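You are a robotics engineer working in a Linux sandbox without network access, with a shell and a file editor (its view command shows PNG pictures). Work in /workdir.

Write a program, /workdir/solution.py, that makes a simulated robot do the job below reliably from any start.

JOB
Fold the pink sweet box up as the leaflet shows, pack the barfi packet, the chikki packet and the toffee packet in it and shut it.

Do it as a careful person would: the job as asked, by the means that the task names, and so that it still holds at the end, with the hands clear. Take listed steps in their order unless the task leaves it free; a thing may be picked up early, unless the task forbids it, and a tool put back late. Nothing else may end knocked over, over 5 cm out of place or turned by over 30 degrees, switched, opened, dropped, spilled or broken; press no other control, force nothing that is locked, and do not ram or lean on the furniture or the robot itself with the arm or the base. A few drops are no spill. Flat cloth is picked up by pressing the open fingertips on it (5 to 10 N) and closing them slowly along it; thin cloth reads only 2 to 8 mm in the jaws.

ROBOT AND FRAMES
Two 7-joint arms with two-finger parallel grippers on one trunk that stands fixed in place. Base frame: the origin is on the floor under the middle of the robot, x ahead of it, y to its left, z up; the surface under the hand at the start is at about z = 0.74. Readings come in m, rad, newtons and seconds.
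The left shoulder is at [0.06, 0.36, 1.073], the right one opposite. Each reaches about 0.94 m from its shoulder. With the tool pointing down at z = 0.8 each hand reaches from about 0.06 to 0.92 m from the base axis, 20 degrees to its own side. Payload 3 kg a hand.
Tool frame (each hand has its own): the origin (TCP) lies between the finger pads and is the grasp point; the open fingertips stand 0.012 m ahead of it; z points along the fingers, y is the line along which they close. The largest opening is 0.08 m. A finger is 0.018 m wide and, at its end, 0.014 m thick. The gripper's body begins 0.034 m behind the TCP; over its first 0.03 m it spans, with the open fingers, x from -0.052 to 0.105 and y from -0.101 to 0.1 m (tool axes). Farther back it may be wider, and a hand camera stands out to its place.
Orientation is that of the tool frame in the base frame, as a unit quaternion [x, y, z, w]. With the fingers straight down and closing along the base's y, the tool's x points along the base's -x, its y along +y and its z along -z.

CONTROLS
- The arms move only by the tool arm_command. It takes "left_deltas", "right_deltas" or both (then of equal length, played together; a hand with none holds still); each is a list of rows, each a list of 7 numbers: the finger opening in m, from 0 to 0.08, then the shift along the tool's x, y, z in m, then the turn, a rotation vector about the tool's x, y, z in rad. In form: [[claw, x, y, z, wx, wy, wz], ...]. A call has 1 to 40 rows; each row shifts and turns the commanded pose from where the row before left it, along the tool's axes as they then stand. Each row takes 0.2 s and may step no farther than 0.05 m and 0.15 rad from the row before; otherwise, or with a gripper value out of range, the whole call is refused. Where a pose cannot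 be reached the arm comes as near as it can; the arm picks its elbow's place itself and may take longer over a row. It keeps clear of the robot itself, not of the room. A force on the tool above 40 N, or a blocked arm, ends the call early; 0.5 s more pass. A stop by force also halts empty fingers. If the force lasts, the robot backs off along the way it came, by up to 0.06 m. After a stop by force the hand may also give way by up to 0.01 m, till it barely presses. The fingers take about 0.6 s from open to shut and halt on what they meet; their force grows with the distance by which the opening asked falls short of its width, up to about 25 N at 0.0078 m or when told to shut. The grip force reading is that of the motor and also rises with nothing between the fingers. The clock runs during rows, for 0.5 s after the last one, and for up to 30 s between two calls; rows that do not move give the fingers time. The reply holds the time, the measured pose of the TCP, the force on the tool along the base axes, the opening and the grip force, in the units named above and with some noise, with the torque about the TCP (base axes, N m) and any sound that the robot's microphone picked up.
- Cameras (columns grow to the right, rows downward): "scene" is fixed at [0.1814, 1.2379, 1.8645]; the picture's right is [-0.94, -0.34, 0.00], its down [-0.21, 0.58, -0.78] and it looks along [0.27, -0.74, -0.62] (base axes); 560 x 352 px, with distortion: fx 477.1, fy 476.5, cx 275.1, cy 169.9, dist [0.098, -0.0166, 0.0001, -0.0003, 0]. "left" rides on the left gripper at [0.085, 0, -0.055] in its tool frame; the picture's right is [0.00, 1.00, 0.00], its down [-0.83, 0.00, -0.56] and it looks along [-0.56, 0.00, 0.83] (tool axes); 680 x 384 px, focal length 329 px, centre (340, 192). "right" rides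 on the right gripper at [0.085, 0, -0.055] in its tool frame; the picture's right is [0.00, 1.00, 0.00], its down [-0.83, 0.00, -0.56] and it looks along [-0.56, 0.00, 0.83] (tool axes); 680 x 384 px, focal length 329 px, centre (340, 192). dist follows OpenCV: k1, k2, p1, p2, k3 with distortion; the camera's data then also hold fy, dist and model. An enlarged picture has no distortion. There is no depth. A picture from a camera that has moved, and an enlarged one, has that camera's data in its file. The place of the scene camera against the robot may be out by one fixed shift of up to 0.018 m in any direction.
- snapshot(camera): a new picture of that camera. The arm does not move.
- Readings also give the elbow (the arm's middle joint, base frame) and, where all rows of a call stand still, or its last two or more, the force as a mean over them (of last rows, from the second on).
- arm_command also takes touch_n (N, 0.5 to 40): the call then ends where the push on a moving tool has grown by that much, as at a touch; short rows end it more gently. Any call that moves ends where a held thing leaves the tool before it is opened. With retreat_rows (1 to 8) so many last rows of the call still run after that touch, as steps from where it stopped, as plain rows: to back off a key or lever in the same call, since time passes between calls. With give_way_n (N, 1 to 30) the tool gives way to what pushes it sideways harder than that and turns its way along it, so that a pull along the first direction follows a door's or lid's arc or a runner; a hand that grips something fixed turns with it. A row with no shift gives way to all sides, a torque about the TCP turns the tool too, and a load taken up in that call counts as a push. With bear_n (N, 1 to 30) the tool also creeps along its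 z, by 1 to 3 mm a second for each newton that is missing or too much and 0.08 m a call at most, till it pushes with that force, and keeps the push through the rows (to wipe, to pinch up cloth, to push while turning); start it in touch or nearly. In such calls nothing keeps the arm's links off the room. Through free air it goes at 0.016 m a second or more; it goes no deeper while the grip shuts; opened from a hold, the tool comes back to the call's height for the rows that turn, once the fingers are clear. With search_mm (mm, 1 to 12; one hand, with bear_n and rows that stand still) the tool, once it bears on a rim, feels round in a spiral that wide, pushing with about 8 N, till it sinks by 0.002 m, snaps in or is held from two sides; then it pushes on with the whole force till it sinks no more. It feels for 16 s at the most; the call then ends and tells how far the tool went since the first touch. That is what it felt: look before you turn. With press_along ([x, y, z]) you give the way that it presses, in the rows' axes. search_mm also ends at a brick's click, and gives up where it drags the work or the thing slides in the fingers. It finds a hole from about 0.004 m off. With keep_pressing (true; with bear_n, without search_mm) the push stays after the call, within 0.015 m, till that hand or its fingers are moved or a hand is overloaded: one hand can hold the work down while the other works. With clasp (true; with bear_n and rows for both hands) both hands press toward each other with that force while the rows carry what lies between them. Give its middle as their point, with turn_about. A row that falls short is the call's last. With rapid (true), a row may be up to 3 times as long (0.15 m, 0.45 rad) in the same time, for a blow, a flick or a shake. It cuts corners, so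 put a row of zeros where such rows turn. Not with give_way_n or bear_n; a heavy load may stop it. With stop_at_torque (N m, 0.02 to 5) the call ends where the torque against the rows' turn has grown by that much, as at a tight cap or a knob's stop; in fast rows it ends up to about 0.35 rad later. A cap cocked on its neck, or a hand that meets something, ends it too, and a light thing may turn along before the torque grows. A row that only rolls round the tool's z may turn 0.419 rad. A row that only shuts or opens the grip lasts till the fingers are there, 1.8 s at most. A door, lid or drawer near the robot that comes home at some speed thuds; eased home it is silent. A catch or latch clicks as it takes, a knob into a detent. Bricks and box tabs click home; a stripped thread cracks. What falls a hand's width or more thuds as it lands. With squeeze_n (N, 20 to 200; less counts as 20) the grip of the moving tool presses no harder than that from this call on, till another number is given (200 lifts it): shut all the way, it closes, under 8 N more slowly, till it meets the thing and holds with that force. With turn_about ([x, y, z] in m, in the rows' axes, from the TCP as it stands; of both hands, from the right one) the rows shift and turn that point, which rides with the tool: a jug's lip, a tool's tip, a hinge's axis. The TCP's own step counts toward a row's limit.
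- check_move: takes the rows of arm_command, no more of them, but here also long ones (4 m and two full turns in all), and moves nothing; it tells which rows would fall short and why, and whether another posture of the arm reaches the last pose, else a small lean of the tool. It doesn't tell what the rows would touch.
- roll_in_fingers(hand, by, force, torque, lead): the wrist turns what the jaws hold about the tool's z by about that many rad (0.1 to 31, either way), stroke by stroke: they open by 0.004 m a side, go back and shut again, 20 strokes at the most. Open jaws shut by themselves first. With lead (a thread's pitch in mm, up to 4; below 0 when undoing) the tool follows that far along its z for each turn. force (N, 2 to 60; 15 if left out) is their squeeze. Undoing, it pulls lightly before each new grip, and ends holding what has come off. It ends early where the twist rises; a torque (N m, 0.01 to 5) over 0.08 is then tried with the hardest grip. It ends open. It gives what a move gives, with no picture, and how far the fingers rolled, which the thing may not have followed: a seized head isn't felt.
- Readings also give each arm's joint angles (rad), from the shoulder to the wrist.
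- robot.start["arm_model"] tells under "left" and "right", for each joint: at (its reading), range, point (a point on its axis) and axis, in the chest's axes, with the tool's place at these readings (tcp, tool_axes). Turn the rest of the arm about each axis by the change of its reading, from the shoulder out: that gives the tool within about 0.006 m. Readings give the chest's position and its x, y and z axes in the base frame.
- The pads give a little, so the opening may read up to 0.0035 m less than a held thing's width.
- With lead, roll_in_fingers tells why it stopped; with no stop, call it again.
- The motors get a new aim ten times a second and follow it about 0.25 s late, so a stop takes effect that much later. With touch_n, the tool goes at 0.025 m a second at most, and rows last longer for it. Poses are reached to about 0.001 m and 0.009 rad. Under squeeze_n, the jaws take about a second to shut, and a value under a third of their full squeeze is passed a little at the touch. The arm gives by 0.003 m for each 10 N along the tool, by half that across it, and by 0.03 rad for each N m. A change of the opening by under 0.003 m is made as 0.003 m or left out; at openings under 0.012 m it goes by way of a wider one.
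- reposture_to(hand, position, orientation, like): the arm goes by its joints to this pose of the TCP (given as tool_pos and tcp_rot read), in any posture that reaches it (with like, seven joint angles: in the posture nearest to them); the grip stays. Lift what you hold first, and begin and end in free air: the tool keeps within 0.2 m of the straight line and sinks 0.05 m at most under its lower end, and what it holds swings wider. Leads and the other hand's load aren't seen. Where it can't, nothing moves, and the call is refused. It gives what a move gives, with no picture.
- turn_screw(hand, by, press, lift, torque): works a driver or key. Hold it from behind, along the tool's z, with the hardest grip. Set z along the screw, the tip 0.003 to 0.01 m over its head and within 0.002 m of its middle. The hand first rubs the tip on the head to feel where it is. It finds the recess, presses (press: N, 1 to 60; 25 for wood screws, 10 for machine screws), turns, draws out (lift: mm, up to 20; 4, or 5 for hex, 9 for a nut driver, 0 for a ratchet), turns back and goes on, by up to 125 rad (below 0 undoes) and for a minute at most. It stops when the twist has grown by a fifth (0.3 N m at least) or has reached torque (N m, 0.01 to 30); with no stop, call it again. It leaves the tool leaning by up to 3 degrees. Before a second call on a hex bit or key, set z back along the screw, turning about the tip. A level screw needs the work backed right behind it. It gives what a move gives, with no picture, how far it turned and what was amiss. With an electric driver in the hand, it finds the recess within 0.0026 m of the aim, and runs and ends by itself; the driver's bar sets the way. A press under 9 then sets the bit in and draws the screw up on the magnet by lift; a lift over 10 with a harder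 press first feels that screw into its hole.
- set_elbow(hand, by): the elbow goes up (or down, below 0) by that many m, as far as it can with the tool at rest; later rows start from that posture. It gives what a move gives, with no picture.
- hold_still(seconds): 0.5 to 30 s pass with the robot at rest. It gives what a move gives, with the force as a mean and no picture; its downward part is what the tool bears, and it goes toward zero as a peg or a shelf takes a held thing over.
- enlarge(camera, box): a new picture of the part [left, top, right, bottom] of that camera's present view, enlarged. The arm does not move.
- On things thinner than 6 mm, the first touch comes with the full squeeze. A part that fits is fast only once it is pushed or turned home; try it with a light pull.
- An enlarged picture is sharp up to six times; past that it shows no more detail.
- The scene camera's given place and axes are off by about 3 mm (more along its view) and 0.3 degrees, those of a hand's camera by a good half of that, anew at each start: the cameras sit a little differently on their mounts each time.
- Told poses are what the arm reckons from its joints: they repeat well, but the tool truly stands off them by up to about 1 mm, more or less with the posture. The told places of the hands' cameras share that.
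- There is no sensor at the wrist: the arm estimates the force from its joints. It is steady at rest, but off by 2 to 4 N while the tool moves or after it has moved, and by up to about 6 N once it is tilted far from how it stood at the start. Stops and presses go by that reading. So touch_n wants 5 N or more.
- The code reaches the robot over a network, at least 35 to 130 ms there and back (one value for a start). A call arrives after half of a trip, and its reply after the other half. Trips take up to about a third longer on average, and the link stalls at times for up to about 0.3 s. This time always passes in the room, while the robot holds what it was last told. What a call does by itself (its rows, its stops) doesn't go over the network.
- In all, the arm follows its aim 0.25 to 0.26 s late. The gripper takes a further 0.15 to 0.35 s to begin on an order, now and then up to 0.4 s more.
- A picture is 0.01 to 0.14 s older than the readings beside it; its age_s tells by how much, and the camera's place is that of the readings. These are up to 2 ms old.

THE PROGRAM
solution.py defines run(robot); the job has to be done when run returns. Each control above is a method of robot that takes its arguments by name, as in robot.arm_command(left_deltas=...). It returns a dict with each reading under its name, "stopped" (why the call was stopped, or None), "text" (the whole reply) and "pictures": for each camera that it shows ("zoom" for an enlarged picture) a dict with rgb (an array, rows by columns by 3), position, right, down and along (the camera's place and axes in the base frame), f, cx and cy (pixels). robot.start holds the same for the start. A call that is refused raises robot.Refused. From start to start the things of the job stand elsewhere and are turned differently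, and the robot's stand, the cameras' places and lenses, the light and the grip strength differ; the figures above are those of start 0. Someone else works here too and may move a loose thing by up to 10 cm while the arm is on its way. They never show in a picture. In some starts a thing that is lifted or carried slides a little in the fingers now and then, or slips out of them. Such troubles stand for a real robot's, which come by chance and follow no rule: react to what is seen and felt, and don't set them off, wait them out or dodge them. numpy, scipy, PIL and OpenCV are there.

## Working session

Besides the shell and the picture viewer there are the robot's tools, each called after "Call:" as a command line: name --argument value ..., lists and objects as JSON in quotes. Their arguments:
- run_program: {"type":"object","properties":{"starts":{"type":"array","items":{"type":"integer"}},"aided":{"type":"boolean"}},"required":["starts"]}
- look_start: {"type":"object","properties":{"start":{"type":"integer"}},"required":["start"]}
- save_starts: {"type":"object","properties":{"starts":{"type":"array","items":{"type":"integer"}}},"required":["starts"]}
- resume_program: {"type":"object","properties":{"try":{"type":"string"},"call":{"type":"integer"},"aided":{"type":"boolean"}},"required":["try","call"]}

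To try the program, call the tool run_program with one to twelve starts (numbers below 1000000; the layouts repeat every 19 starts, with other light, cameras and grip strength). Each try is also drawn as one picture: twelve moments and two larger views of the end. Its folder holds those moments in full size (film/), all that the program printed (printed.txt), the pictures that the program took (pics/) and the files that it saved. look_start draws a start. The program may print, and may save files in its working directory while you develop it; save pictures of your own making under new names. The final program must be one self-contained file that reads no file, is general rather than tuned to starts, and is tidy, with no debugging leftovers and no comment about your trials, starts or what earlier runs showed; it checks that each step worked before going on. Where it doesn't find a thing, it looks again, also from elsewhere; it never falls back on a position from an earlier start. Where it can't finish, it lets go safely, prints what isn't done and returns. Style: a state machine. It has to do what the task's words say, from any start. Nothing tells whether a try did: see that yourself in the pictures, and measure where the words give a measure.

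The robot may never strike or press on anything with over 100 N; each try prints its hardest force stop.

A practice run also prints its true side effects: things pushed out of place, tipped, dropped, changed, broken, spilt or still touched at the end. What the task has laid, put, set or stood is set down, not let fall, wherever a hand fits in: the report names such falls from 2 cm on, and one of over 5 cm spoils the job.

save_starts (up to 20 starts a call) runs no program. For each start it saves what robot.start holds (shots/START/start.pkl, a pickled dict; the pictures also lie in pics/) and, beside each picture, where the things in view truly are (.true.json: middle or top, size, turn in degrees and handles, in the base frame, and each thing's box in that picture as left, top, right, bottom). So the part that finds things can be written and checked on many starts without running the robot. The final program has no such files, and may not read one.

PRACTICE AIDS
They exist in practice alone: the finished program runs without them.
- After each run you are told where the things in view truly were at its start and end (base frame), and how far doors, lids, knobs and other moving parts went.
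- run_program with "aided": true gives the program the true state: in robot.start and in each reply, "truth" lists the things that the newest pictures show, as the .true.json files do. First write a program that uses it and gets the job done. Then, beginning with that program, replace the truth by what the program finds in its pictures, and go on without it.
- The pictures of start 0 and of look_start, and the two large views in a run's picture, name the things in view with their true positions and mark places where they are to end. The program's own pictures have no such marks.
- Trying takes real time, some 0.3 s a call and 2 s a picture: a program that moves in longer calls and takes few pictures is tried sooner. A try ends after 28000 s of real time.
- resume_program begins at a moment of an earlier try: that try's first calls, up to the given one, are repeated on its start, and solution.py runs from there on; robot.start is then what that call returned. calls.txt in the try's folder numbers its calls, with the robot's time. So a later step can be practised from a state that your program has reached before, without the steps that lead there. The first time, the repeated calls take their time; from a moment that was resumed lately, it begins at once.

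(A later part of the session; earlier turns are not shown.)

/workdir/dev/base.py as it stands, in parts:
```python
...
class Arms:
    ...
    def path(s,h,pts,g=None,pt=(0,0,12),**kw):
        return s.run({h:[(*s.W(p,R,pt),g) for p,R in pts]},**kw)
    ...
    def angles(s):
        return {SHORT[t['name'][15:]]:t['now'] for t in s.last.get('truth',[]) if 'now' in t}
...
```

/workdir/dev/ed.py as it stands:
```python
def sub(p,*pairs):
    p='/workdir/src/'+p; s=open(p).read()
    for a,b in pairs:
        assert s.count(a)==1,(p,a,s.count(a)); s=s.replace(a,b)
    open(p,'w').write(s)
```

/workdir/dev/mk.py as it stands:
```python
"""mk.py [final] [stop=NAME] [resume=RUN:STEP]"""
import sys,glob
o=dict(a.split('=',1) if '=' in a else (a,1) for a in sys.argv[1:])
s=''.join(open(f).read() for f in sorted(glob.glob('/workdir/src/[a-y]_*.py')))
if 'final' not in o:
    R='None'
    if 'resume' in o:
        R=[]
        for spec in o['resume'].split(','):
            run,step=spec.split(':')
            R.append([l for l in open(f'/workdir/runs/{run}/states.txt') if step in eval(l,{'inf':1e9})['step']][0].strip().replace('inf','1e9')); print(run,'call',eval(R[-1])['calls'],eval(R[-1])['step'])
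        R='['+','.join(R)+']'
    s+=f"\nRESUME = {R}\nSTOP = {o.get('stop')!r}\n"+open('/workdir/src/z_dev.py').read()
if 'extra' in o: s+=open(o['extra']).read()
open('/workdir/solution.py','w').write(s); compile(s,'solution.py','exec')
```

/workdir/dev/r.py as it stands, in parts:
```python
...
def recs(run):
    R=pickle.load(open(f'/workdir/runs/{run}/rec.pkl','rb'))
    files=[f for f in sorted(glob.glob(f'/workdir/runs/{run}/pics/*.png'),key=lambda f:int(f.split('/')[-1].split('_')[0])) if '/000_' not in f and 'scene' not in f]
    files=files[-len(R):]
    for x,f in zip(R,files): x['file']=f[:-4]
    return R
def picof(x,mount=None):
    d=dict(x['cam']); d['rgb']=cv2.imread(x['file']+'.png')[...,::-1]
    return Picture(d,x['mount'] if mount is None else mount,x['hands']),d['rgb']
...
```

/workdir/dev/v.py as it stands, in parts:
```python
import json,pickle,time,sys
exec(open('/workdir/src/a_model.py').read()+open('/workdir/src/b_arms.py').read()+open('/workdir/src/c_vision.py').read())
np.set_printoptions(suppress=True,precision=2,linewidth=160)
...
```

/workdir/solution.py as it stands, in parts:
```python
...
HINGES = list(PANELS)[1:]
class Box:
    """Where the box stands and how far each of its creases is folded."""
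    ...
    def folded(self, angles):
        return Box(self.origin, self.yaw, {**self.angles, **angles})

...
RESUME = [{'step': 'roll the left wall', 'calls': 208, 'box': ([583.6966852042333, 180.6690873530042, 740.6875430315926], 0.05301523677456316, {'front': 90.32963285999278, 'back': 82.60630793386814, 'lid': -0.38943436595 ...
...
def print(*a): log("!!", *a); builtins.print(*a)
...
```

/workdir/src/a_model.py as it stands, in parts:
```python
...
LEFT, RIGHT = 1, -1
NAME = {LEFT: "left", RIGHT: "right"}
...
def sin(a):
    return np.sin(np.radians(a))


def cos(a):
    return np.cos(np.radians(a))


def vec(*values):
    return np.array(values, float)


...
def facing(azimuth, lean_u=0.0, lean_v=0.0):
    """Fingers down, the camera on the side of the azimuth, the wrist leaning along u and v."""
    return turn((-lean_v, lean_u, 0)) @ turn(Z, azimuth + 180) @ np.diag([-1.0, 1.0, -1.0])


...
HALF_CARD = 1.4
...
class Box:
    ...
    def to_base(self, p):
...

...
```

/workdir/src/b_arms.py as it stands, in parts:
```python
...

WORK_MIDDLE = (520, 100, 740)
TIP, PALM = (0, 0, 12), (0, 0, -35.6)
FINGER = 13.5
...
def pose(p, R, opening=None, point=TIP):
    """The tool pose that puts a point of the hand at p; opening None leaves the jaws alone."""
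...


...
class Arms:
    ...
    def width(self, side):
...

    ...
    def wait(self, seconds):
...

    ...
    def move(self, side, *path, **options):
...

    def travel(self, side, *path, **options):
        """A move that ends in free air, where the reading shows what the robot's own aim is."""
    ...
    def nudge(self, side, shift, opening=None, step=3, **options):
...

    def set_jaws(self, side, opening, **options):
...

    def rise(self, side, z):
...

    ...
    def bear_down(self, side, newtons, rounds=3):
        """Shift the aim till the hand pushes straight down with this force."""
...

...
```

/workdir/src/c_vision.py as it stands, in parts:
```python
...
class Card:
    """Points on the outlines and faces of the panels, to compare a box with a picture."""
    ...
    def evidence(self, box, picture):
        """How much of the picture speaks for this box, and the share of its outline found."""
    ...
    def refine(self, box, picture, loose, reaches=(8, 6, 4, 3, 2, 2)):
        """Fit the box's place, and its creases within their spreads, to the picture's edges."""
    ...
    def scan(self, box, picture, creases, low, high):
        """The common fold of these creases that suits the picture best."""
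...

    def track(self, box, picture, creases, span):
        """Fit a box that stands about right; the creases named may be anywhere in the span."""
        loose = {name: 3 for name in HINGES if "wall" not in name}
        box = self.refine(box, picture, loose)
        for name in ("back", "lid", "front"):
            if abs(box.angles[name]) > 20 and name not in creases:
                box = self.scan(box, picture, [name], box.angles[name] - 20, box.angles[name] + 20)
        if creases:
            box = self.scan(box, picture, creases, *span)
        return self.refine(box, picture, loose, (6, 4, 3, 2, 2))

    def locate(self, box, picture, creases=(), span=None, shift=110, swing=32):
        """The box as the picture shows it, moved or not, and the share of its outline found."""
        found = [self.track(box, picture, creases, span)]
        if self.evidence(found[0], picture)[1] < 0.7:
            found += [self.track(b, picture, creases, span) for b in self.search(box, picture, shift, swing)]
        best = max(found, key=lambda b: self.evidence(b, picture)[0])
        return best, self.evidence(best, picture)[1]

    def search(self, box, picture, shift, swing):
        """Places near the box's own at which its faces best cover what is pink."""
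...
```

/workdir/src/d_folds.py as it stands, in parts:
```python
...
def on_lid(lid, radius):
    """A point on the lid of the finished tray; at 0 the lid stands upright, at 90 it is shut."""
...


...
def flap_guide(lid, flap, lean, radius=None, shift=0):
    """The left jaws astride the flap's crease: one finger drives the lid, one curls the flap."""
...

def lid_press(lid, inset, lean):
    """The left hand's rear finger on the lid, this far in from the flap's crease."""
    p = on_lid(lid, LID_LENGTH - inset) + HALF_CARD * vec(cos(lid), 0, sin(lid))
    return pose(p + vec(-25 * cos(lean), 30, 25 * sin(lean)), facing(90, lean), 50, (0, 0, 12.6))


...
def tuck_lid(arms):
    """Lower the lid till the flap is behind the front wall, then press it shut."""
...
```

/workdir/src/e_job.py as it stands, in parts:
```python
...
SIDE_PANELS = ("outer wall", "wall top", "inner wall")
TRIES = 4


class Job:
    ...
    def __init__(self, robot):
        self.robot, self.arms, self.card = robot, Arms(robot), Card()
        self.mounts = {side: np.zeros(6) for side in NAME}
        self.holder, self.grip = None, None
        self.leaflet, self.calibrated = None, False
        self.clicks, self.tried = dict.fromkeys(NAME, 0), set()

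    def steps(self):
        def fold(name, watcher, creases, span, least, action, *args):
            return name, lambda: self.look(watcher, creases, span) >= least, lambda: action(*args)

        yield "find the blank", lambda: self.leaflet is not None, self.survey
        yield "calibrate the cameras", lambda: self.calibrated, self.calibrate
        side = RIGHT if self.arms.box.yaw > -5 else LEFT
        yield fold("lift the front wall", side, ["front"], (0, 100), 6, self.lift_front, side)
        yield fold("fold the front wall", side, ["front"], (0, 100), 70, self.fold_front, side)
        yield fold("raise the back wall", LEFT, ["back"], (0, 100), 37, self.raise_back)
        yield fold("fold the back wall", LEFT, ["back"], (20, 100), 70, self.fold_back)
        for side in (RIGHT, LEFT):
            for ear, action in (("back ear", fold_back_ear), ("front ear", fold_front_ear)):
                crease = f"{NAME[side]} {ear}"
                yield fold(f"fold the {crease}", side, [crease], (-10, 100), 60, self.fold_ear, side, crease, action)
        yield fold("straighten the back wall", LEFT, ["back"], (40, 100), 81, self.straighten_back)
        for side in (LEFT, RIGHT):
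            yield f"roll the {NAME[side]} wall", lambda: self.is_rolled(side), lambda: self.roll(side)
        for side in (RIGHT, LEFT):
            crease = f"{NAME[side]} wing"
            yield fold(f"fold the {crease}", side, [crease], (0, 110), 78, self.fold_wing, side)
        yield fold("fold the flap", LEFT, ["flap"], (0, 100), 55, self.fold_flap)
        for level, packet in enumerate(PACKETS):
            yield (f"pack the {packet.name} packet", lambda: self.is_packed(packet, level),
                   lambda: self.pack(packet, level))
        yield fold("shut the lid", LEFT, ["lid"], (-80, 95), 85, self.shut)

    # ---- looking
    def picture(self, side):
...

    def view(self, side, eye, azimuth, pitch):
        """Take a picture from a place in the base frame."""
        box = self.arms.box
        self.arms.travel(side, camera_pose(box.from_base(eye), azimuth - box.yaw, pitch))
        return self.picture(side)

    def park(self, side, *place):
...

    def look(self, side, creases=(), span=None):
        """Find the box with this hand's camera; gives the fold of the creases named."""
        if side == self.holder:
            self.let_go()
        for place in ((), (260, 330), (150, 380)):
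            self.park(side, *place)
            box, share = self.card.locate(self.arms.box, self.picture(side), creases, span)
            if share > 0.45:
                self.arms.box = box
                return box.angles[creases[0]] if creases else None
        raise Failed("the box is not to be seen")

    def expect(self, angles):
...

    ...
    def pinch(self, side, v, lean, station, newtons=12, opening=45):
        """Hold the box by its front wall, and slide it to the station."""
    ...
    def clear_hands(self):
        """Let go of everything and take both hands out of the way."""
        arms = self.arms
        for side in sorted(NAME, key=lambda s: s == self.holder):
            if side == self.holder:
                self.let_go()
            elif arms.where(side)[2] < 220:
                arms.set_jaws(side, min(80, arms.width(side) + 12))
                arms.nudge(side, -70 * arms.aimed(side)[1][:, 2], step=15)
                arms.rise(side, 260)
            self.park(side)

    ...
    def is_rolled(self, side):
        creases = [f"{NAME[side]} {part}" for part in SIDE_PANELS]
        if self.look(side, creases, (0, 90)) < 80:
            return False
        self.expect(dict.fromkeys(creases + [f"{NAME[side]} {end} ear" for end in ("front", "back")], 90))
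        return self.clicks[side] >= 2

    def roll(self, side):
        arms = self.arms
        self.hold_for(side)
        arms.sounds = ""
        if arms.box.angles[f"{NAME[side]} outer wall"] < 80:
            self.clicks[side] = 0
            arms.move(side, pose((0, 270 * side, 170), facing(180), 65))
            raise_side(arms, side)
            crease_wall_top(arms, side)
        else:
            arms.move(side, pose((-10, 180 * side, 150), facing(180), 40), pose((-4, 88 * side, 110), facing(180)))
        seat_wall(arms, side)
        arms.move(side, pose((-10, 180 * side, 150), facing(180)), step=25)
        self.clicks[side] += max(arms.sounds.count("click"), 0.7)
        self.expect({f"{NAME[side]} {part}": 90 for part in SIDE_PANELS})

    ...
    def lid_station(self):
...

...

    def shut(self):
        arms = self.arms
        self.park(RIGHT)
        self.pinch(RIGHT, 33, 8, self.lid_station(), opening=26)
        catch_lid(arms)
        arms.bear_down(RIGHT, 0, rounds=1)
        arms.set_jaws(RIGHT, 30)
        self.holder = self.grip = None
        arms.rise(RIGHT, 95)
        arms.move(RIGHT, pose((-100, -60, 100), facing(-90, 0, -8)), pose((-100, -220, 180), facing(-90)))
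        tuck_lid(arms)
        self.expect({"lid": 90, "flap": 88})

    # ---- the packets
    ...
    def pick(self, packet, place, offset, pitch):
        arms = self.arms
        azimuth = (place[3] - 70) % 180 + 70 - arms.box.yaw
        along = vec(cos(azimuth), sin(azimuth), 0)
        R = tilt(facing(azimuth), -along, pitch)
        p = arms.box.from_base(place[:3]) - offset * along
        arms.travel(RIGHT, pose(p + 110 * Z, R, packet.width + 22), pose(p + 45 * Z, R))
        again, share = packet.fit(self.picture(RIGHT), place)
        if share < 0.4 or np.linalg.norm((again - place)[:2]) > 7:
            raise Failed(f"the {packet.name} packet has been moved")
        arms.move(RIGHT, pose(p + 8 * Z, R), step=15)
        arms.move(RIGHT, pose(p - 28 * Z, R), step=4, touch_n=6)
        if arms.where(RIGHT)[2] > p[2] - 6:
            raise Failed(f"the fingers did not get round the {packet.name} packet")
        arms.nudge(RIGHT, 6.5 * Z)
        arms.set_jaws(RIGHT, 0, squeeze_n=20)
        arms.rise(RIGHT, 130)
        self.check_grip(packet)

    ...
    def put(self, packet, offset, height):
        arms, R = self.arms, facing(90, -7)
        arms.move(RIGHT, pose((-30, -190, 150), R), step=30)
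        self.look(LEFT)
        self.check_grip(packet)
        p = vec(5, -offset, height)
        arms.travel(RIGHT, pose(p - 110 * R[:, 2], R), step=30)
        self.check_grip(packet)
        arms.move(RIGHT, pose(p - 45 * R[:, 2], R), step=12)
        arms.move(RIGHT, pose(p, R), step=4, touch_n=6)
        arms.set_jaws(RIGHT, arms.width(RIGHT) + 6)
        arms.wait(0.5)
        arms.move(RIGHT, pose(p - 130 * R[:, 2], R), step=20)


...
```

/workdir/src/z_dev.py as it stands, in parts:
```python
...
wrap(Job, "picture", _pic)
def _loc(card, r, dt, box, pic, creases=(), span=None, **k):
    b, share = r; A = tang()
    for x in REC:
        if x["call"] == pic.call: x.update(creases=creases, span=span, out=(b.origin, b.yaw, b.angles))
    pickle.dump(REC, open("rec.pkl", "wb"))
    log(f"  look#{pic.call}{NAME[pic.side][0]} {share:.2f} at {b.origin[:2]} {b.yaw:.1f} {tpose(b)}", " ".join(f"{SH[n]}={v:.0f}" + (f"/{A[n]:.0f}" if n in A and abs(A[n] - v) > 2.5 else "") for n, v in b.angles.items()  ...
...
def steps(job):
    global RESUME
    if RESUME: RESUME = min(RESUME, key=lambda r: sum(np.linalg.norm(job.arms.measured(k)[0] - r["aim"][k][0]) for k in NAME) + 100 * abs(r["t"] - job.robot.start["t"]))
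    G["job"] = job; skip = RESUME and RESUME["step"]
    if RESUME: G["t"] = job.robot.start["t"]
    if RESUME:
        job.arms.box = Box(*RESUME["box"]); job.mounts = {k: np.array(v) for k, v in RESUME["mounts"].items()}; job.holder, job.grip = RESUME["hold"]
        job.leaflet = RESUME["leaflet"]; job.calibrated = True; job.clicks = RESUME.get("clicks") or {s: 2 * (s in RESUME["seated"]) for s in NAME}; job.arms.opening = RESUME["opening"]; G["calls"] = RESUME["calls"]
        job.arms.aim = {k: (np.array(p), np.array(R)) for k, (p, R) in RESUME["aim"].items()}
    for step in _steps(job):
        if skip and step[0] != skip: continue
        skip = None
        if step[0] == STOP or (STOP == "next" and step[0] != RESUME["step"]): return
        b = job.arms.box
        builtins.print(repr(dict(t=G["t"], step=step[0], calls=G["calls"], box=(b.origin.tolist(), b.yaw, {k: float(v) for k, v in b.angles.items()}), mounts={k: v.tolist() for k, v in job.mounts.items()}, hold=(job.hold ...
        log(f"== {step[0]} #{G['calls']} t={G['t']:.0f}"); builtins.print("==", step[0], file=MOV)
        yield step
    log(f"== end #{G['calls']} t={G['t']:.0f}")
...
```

View /workdir/runs/041_start1/film.png

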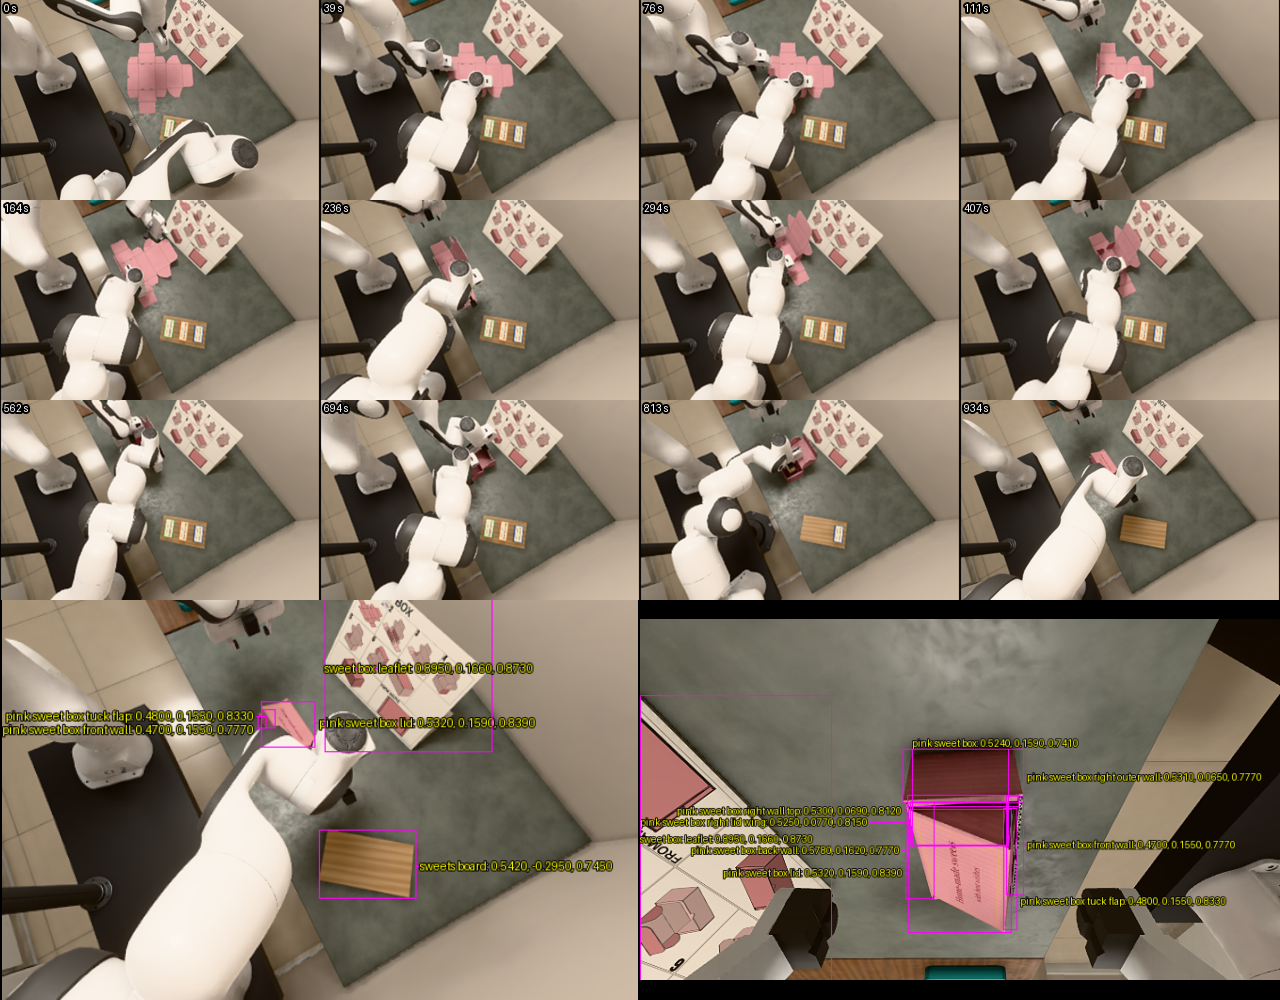

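```bash
cd /workdir && cat dev/r.py | head -40; python3 - <<'E'
import sys; sys.path.insert(0,'dev')
from ed import sub
sub('c_vision.py',('''        loose = {name: 3 for name in HINGES if "wall" not in name}
        box = self.refine(box, picture, loose)
        for name in ("back", "lid", "front"):
            if abs(box.angles[name]) > 20 and name not in creases:
                box = self.scan(box, picture, [name], box.angles[name] - 20, box.angles[name] + 20)
''','''        if box.angles["right inner wall"] > 45:
            loose, swinging = dict.fromkeys(("lid", "flap", "left wing", "right wing"), 3), ("lid", "flap")
        else:
            loose, swinging = {name: 3 for name in HINGES if "wall" not in name}, ("back", "front")
        box = self.refine(box, picture, loose)
        for name in swinging:
            if abs(box.angles[name]) > 10 and name not in creases:
                box = self.scan(box, picture, [name], box.angles[name] - 20, box.angles[name] + 20)
'''),('''    def locate(self, box, picture, creases=(), span=None, shift=110, swing=32):
        """The box as the picture shows it, moved or not, and the share of its outline found."""
        found = [self.track(box, picture, creases, span)]
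        if self.evidence(found[0], picture)[1] < 0.7:
            found += [self.track(b, picture, creases, span) for b in self.search(box, picture, shift, swing)]
''','''    def locate(self, box, picture, creases=(), span=None, shapes=({},), shift=110, swing=32):
        """The box as the picture shows it, moved or not, and the share of its outline found."""
        guesses = [box.folded(shape) for shape in shapes]
        found = [self.track(b, picture, creases, span) for b in guesses]
        if max(self.evidence(b, picture)[1] for b in found) < 0.7:
            found += [self.track(b, picture, creases, span)
                      for guess in guesses for b in self.search(guess, picture, shift, swing)]
'''))
E
python3 dev/mk.py final; cat > dev/t1.py <<'E'
import sys,time; sys.path[:0]=['dev','.']
from r import *
import solution as S, numpy as np
card=S.Card()
SHAPES=[{"lid":l,"flap":f} for l,f in ((90,88),(60,105),(28,76),(-15,74),(-60,71))]
for run,n in (('041_start1',2),('041_start6',2),('041_start4',5)):
    for x in [x for x in recs(run) if 'out' in x][-n:]:
        p=picof(run,x); b=S.Box(*x['box']); b=b.folded({'back':90,'front':90}); t=time.time()
        o,sh=card.locate(b,p,shapes=SHAPES)
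        T={t['name'][15:]:t for t in x['truth']}
        print(run,x['call'],round(sh,2),o.origin[:2].round(),round(o.yaw),[round(o.angles[k]) for k in('lid','flap')],'true',[T.get(k,{}).get('now') for k in('lid','tuck flap')],T.get('',{}).get('centre'),round(time.time()-t,1))
E
python3 dev/t1.py
```

```text
exec(open('/workdir/dev/v.py').read())
import glob
def recs(run):
    R=pickle.load(open(f'/workdir/runs/{run}/rec.pkl','rb'))
    files=[f for f in sorted(glob.glob(f'/workdir/runs/{run}/pics/*.png'),key=lambda f:int(f.split('/')[-1].split('_')[0])) if '/000_' not in f and 'scene' not in f]
    files=files[-len(R):]
    for x,f in zip(R,files): x['file']=f[:-4]
    return R
def picof(x,mount=None):
    d=dict(x['cam']); d['rgb']=cv2.imread(x['file']+'.png')[...,::-1]
    return Picture(d,x['mount'] if mount is None else mount,x['hands']),d['rgb']
def tile(ims,cols,out='/workdir/pics/m.png'):
    while len(ims)%cols: ims.append(ims[0]*0)
    cv2.imwrite(out,np.vstack([np.hstack(ims[r:r+cols]) for r in range(0,len(ims),cols)]))Traceback (most recent call last):
  File "/workdir/dev/t1.py", line 8, in <module>
    p=picof(run,x); b=S.Box(*x['box']); b=b.folded({'back':90,'front':90}); t=time.time()
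  File "/workdir/dev/r.py", line 10, in picof
    d=dict(x['cam']); d['rgb']=cv2.imread(x['file']+'.png')[...,::-1]
           ~^^^^^^^
TypeError: string indices must be integers, not 'str'
```

```bash
cd /workdir && sed -i 's/p=picof(run,x);/p=picof(x)[0];/' dev/t1.py && python3 dev/t1.py
```

```text
041_start1 550 0.81 [525. 161.] 4 [61, 109] true [None, None] [0.534, 0.162, 0.783] 11.2
041_start1 552 0.93 [524. 159.] 3 [61, 125] true [59.4, 107.4] [0.534, 0.162, 0.783] 11.5
041_start6 540 0.85 [557. 164.] 1 [-65, 69] true [None, None] [0.562, 0.165, 0.783] 1.4
041_start6 558 0.84 [531. 161.] 5 [24, 76] true [21.9, 76.9] [0.54, 0.164, 0.783] 11.8
041_start4 574 0.79 [537. 166.] 0 [-19, 86] true [None, None] [0.545, 0.166, 0.783] 1.8
041_start4 592 0.5 [472. 141.] 26 [-2, 72] true [-1.1, 61.7] [0.488, 0.152, 0.783] 10.7
041_start4 597 0.78 [473. 143.] 29 [-5, 55] true [-4.8, 133.1] [0.488, 0.152, 0.783] 2.2
041_start4 608 0.79 [538. 166.] 0 [-16, 79] true [None, None] [0.554, 0.166, 0.783] 1.5
041_start4 626 0.37 [482. 145.] 27 [-4, 66] true [0.3, 42.6] [0.502, 0.161, 0.783] 12.1
```

```bash
cd /workdir && python3 - <<'E'
import sys; sys.path.insert(0,'dev')
from ed import sub
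s=open('src/d_folds.py').read()
a=s.index('def lid_press')
s=s[:a]+'''def lid_touch(lid, radius, lean, opening, finger, v):
    """A finger's front edge on the lid; finger is that edge's place across the hand."""
    p = on_lid(lid, radius) + HALF_CARD * vec(cos(lid), 0, sin(lid))
    return pose(p + v * V, facing(90, lean), opening, (0, finger * np.sign(facing(90)[0, 1]), 12.6))


# lid's angle, flap's angle, lean of the hand
TUCK_PATH = ((-35, 112, 25), (-28, 115, 24), (-15, 116, 21), (0, 117, 18), (10, 118, 14), (20, 119, 10),
             (30, 120, 3), (40, 120, -4), (46, 121, -9), (52, 121, -14), (56, 119, -17), (60, 115, -20))


def catch_lid(arms):
    """Get the fingers astride the flap's crease and curl the flap; gives the lid's angle then."""
    lid, flap = arms.box.angles["lid"], arms.box.angles["flap"]
    if lid < -45:
        path = [(lid, flap, 0, 46), (-52, 85, 10, 47), (-45, 100, 18, 47), *TUCK_PATH[:2]]
    else:
        lids, _, leans = np.transpose(TUCK_PATH)
        lean = np.interp(lid + 12, lids, leans)
        path = [(lid, flap, lean), (lid + 8, 97, lean), (lid + 12, 116, lean)]
    arms.travel(LEFT, pose((90, 150, 280), facing(90), 50), flap_guide(*path[0], shift=8 * U + 60 * Z),
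                flap_guide(*path[0], shift=8 * U + 6 * Z))
    arms.move(LEFT, *[flap_guide(*row) for row in path], step=8)
    return path[-1][0]


def tuck_flap(arms, lid):
    """Lower the lid from this angle till the flap is well behind the front wall."""
    arms.move(LEFT, *[flap_guide(*row) for row in TUCK_PATH if row[0] > lid], step=6)
    arms.move(LEFT, lid_touch(64, 57, -15, 50, 25, 30), lid_touch(70, 57, -8, 50, 25, 30), step=3)
    arms.wait(2)
    arms.nudge(LEFT, 20 * Z - 4 * U)
    arms.rise(LEFT, 200)


def press_lid(arms):
    """Press the tucked lid down level with the rim."""
    def at(lid):
        return lid_touch(lid, 88, 0, 0, -FINGER, 0)

    lid = min(arms.box.angles["lid"], 84)
    arms.travel(LEFT, pose((-20, 120, 200), facing(90), 0), at(lid - 35), at(lid - 8), step=25)
    arms.move(LEFT, *[at(a) for a in np.linspace(lid, 92, 6)], step=3)
    arms.wait(6)
    arms.nudge(LEFT, 15 * Z)
    arms.rise(LEFT, 200)
'''
open('src/d_folds.py','w').write(s)
sub('e_job.py',
('''        yield fold("shut the lid", LEFT, ["lid"], (-80, 95), 85, self.shut)
''','''        yield "tuck the flap in", lambda: self.lid_angle() > 50, self.tuck
        yield "press the lid shut", lambda: self.lid_angle() > 87, self.press_shut
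'''),
('def look(self, side, creases=(), span=None):','def look(self, side, creases=(), span=None, shapes=({},)):'),
('self.picture(side), creases, span)','self.picture(side), creases, span, shapes)'),
('''    def shut(self):
        arms = self.arms
        self.park(RIGHT)
        self.pinch(RIGHT, 33, 8, self.lid_station(), opening=26)
        catch_lid(arms)
        arms.bear_down(RIGHT, 0, rounds=1)
        arms.set_jaws(RIGHT, 30)
        self.holder = self.grip = None
        arms.rise(RIGHT, 95)
        arms.move(RIGHT, pose((-100, -60, 100), facing(-90, 0, -8)), pose((-100, -220, 180), facing(-90)))
        tuck_lid(arms)
        self.expect({"lid": 90, "flap": 88})
''','''    def lid_angle(self):
        self.look(LEFT, shapes=LID_SHAPES)
        return self.arms.box.angles["lid"]

    def tuck(self):
        """The right hand holds the tray only until the lid comes up."""
        arms = self.arms
        self.park(RIGHT)
        if arms.box.angles["lid"] < -45:
            self.pinch(RIGHT, 33, 8, self.lid_station(), opening=26)
        lid = catch_lid(arms)
        if self.holder:
            arms.bear_down(RIGHT, 0, rounds=1)
            arms.set_jaws(RIGHT, 30)
            self.holder = self.grip = None
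            arms.rise(RIGHT, 95)
            arms.move(RIGHT, pose((-100, -60, 100), facing(-90, 0, -8)), pose((-100, -220, 180), facing(-90)))
        tuck_flap(arms, lid)

    def press_shut(self):
        if self.arms.box.angles["lid"] > 50:
            press_lid(self.arms)
        else:
            self.tuck()
'''),
('TRIES = 4\n','LID_SHAPES = [{"lid": lid, "flap": flap} for lid, flap in ((90, 88), (62, 105), (25, 76), (-15, 74), (-60, 71))]\nTRIES = 4\n'),
('''        side = RIGHT if self.arms.box.yaw > -5 else LEFT
''','''        box = self.arms.box
        roomy = np.linalg.norm(box.to_base((-180, 40, 0))[:2] - LEFT_SHOULDER) > 295
        side = LEFT if box.yaw < -5 and roomy else RIGHT
'''),
("return self.clicks[side] >= 2","return side in self.seated"),
("self.clicks, self.tried = dict.fromkeys(NAME, 0), set()","self.seated, self.tried = set(), set()"),
('''        self.clicks[side] += max(arms.sounds.count("click"), 0.7)
''','''        if "click" in arms.sounds:
            self.seated.add(side)
'''),("            self.clicks[side] = 0\n","            self.seated.discard(side)\n"),
('''        arms.move(RIGHT, pose(p + 8 * Z, R), step=15)
        arms.move(RIGHT, pose(p - 28 * Z, R), step=4, touch_n=6)
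''','''        arms.move(RIGHT, pose(p + 8 * Z, R), step=15)
        arms.move(RIGHT, pose(p - 28 * Z, R), step=2, touch_n=6)
'''),
('''        arms.set_jaws(RIGHT, 0, squeeze_n=20)
''','''        arms.set_jaws(RIGHT, 0, squeeze_n=20)
        arms.carrying = True
'''),
('''        arms.set_jaws(RIGHT, arms.width(RIGHT) + 6)
''','''        arms.set_jaws(RIGHT, arms.width(RIGHT) + 6)
        arms.carrying = False
'''),
('''        """Let go of everything and take both hands out of the way."""
        arms = self.arms
''','''        """Let go of everything and take both hands out of the way."""
        arms = self.arms
        arms.carrying = False
'''))
sub('b_arms.py',('WORK_MIDDLE = (520, 100, 740)\n','WORK_MIDDLE, LEFT_SHOULDER = (520, 100, 740), (60, 360)\n'))
sub('z_dev.py',('job.clicks = RESUME.get("clicks") or {s: 2 * (s in RESUME["seated"]) for s in NAME}','job.seated = set(RESUME.get("seated", NAME))'),('clicks=job.clicks','seated=list(job.seated)'),('def _loc(card, r, dt, box, pic, creases=(), span=None, **k)','def _loc(card, r, dt, box, pic, creases=(), span=None, shapes=0, **k)'))
E
python3 dev/mk.py; grep -E "^#4(5[89]|6[0-6]) " runs/041_start4/moves.txt | sed 's/ \(.\|..\|...\)=[-0-9]*//g' | cut -c1-62; grep -E "fit#47" runs/041_start4/log.txt | cut -c1-120
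```

```text
#458 758.6 r[  58.  -466.3   66.2] F[ 0.7 -0.1  0.2] g66.9 tru
#460 759.9 r[  58.2 -466.5   29.6] F[1.4 0.3 0. ] g66.9 true[-
#461 762.0 r[  58.1 -466.5    9.3] F[ 2.  -0.   0.8] g66.9 tou
#462 763.1 r[  58.4 -466.7   16.1] F[ 1.  -0.2 -2.9] g66.9 tru
#463 765.1 r[  58.3 -466.7   16. ] F[ 0.9 -0.2 -2.8] g45.0 tru
#464 766.9 r[  57.6 -466.8  130.1] F[ 0.4  0.3 -2.9] g45.6 tru
#465 767.6 r[  57.  -461.4  130.2] F[ 0.7 -0.9 -0.6] g30.3 tou
#466 769.3 l[ 11.3 200.6 229.5] F[ 0.6 -0.6  0.3] g79.8 true[-
  fit#474 chikki 0.13 [545.  165.4 775.9  88.1] (array([-49. , 466.4,   9.9]), np.float64(77.1), 0)
  fit#478 chikki 1.00 [ 596.7 -301.5  761.1   10.6] (array([ 2.7, -0.5, -4.9]), np.float64(-0.4), 0)
```

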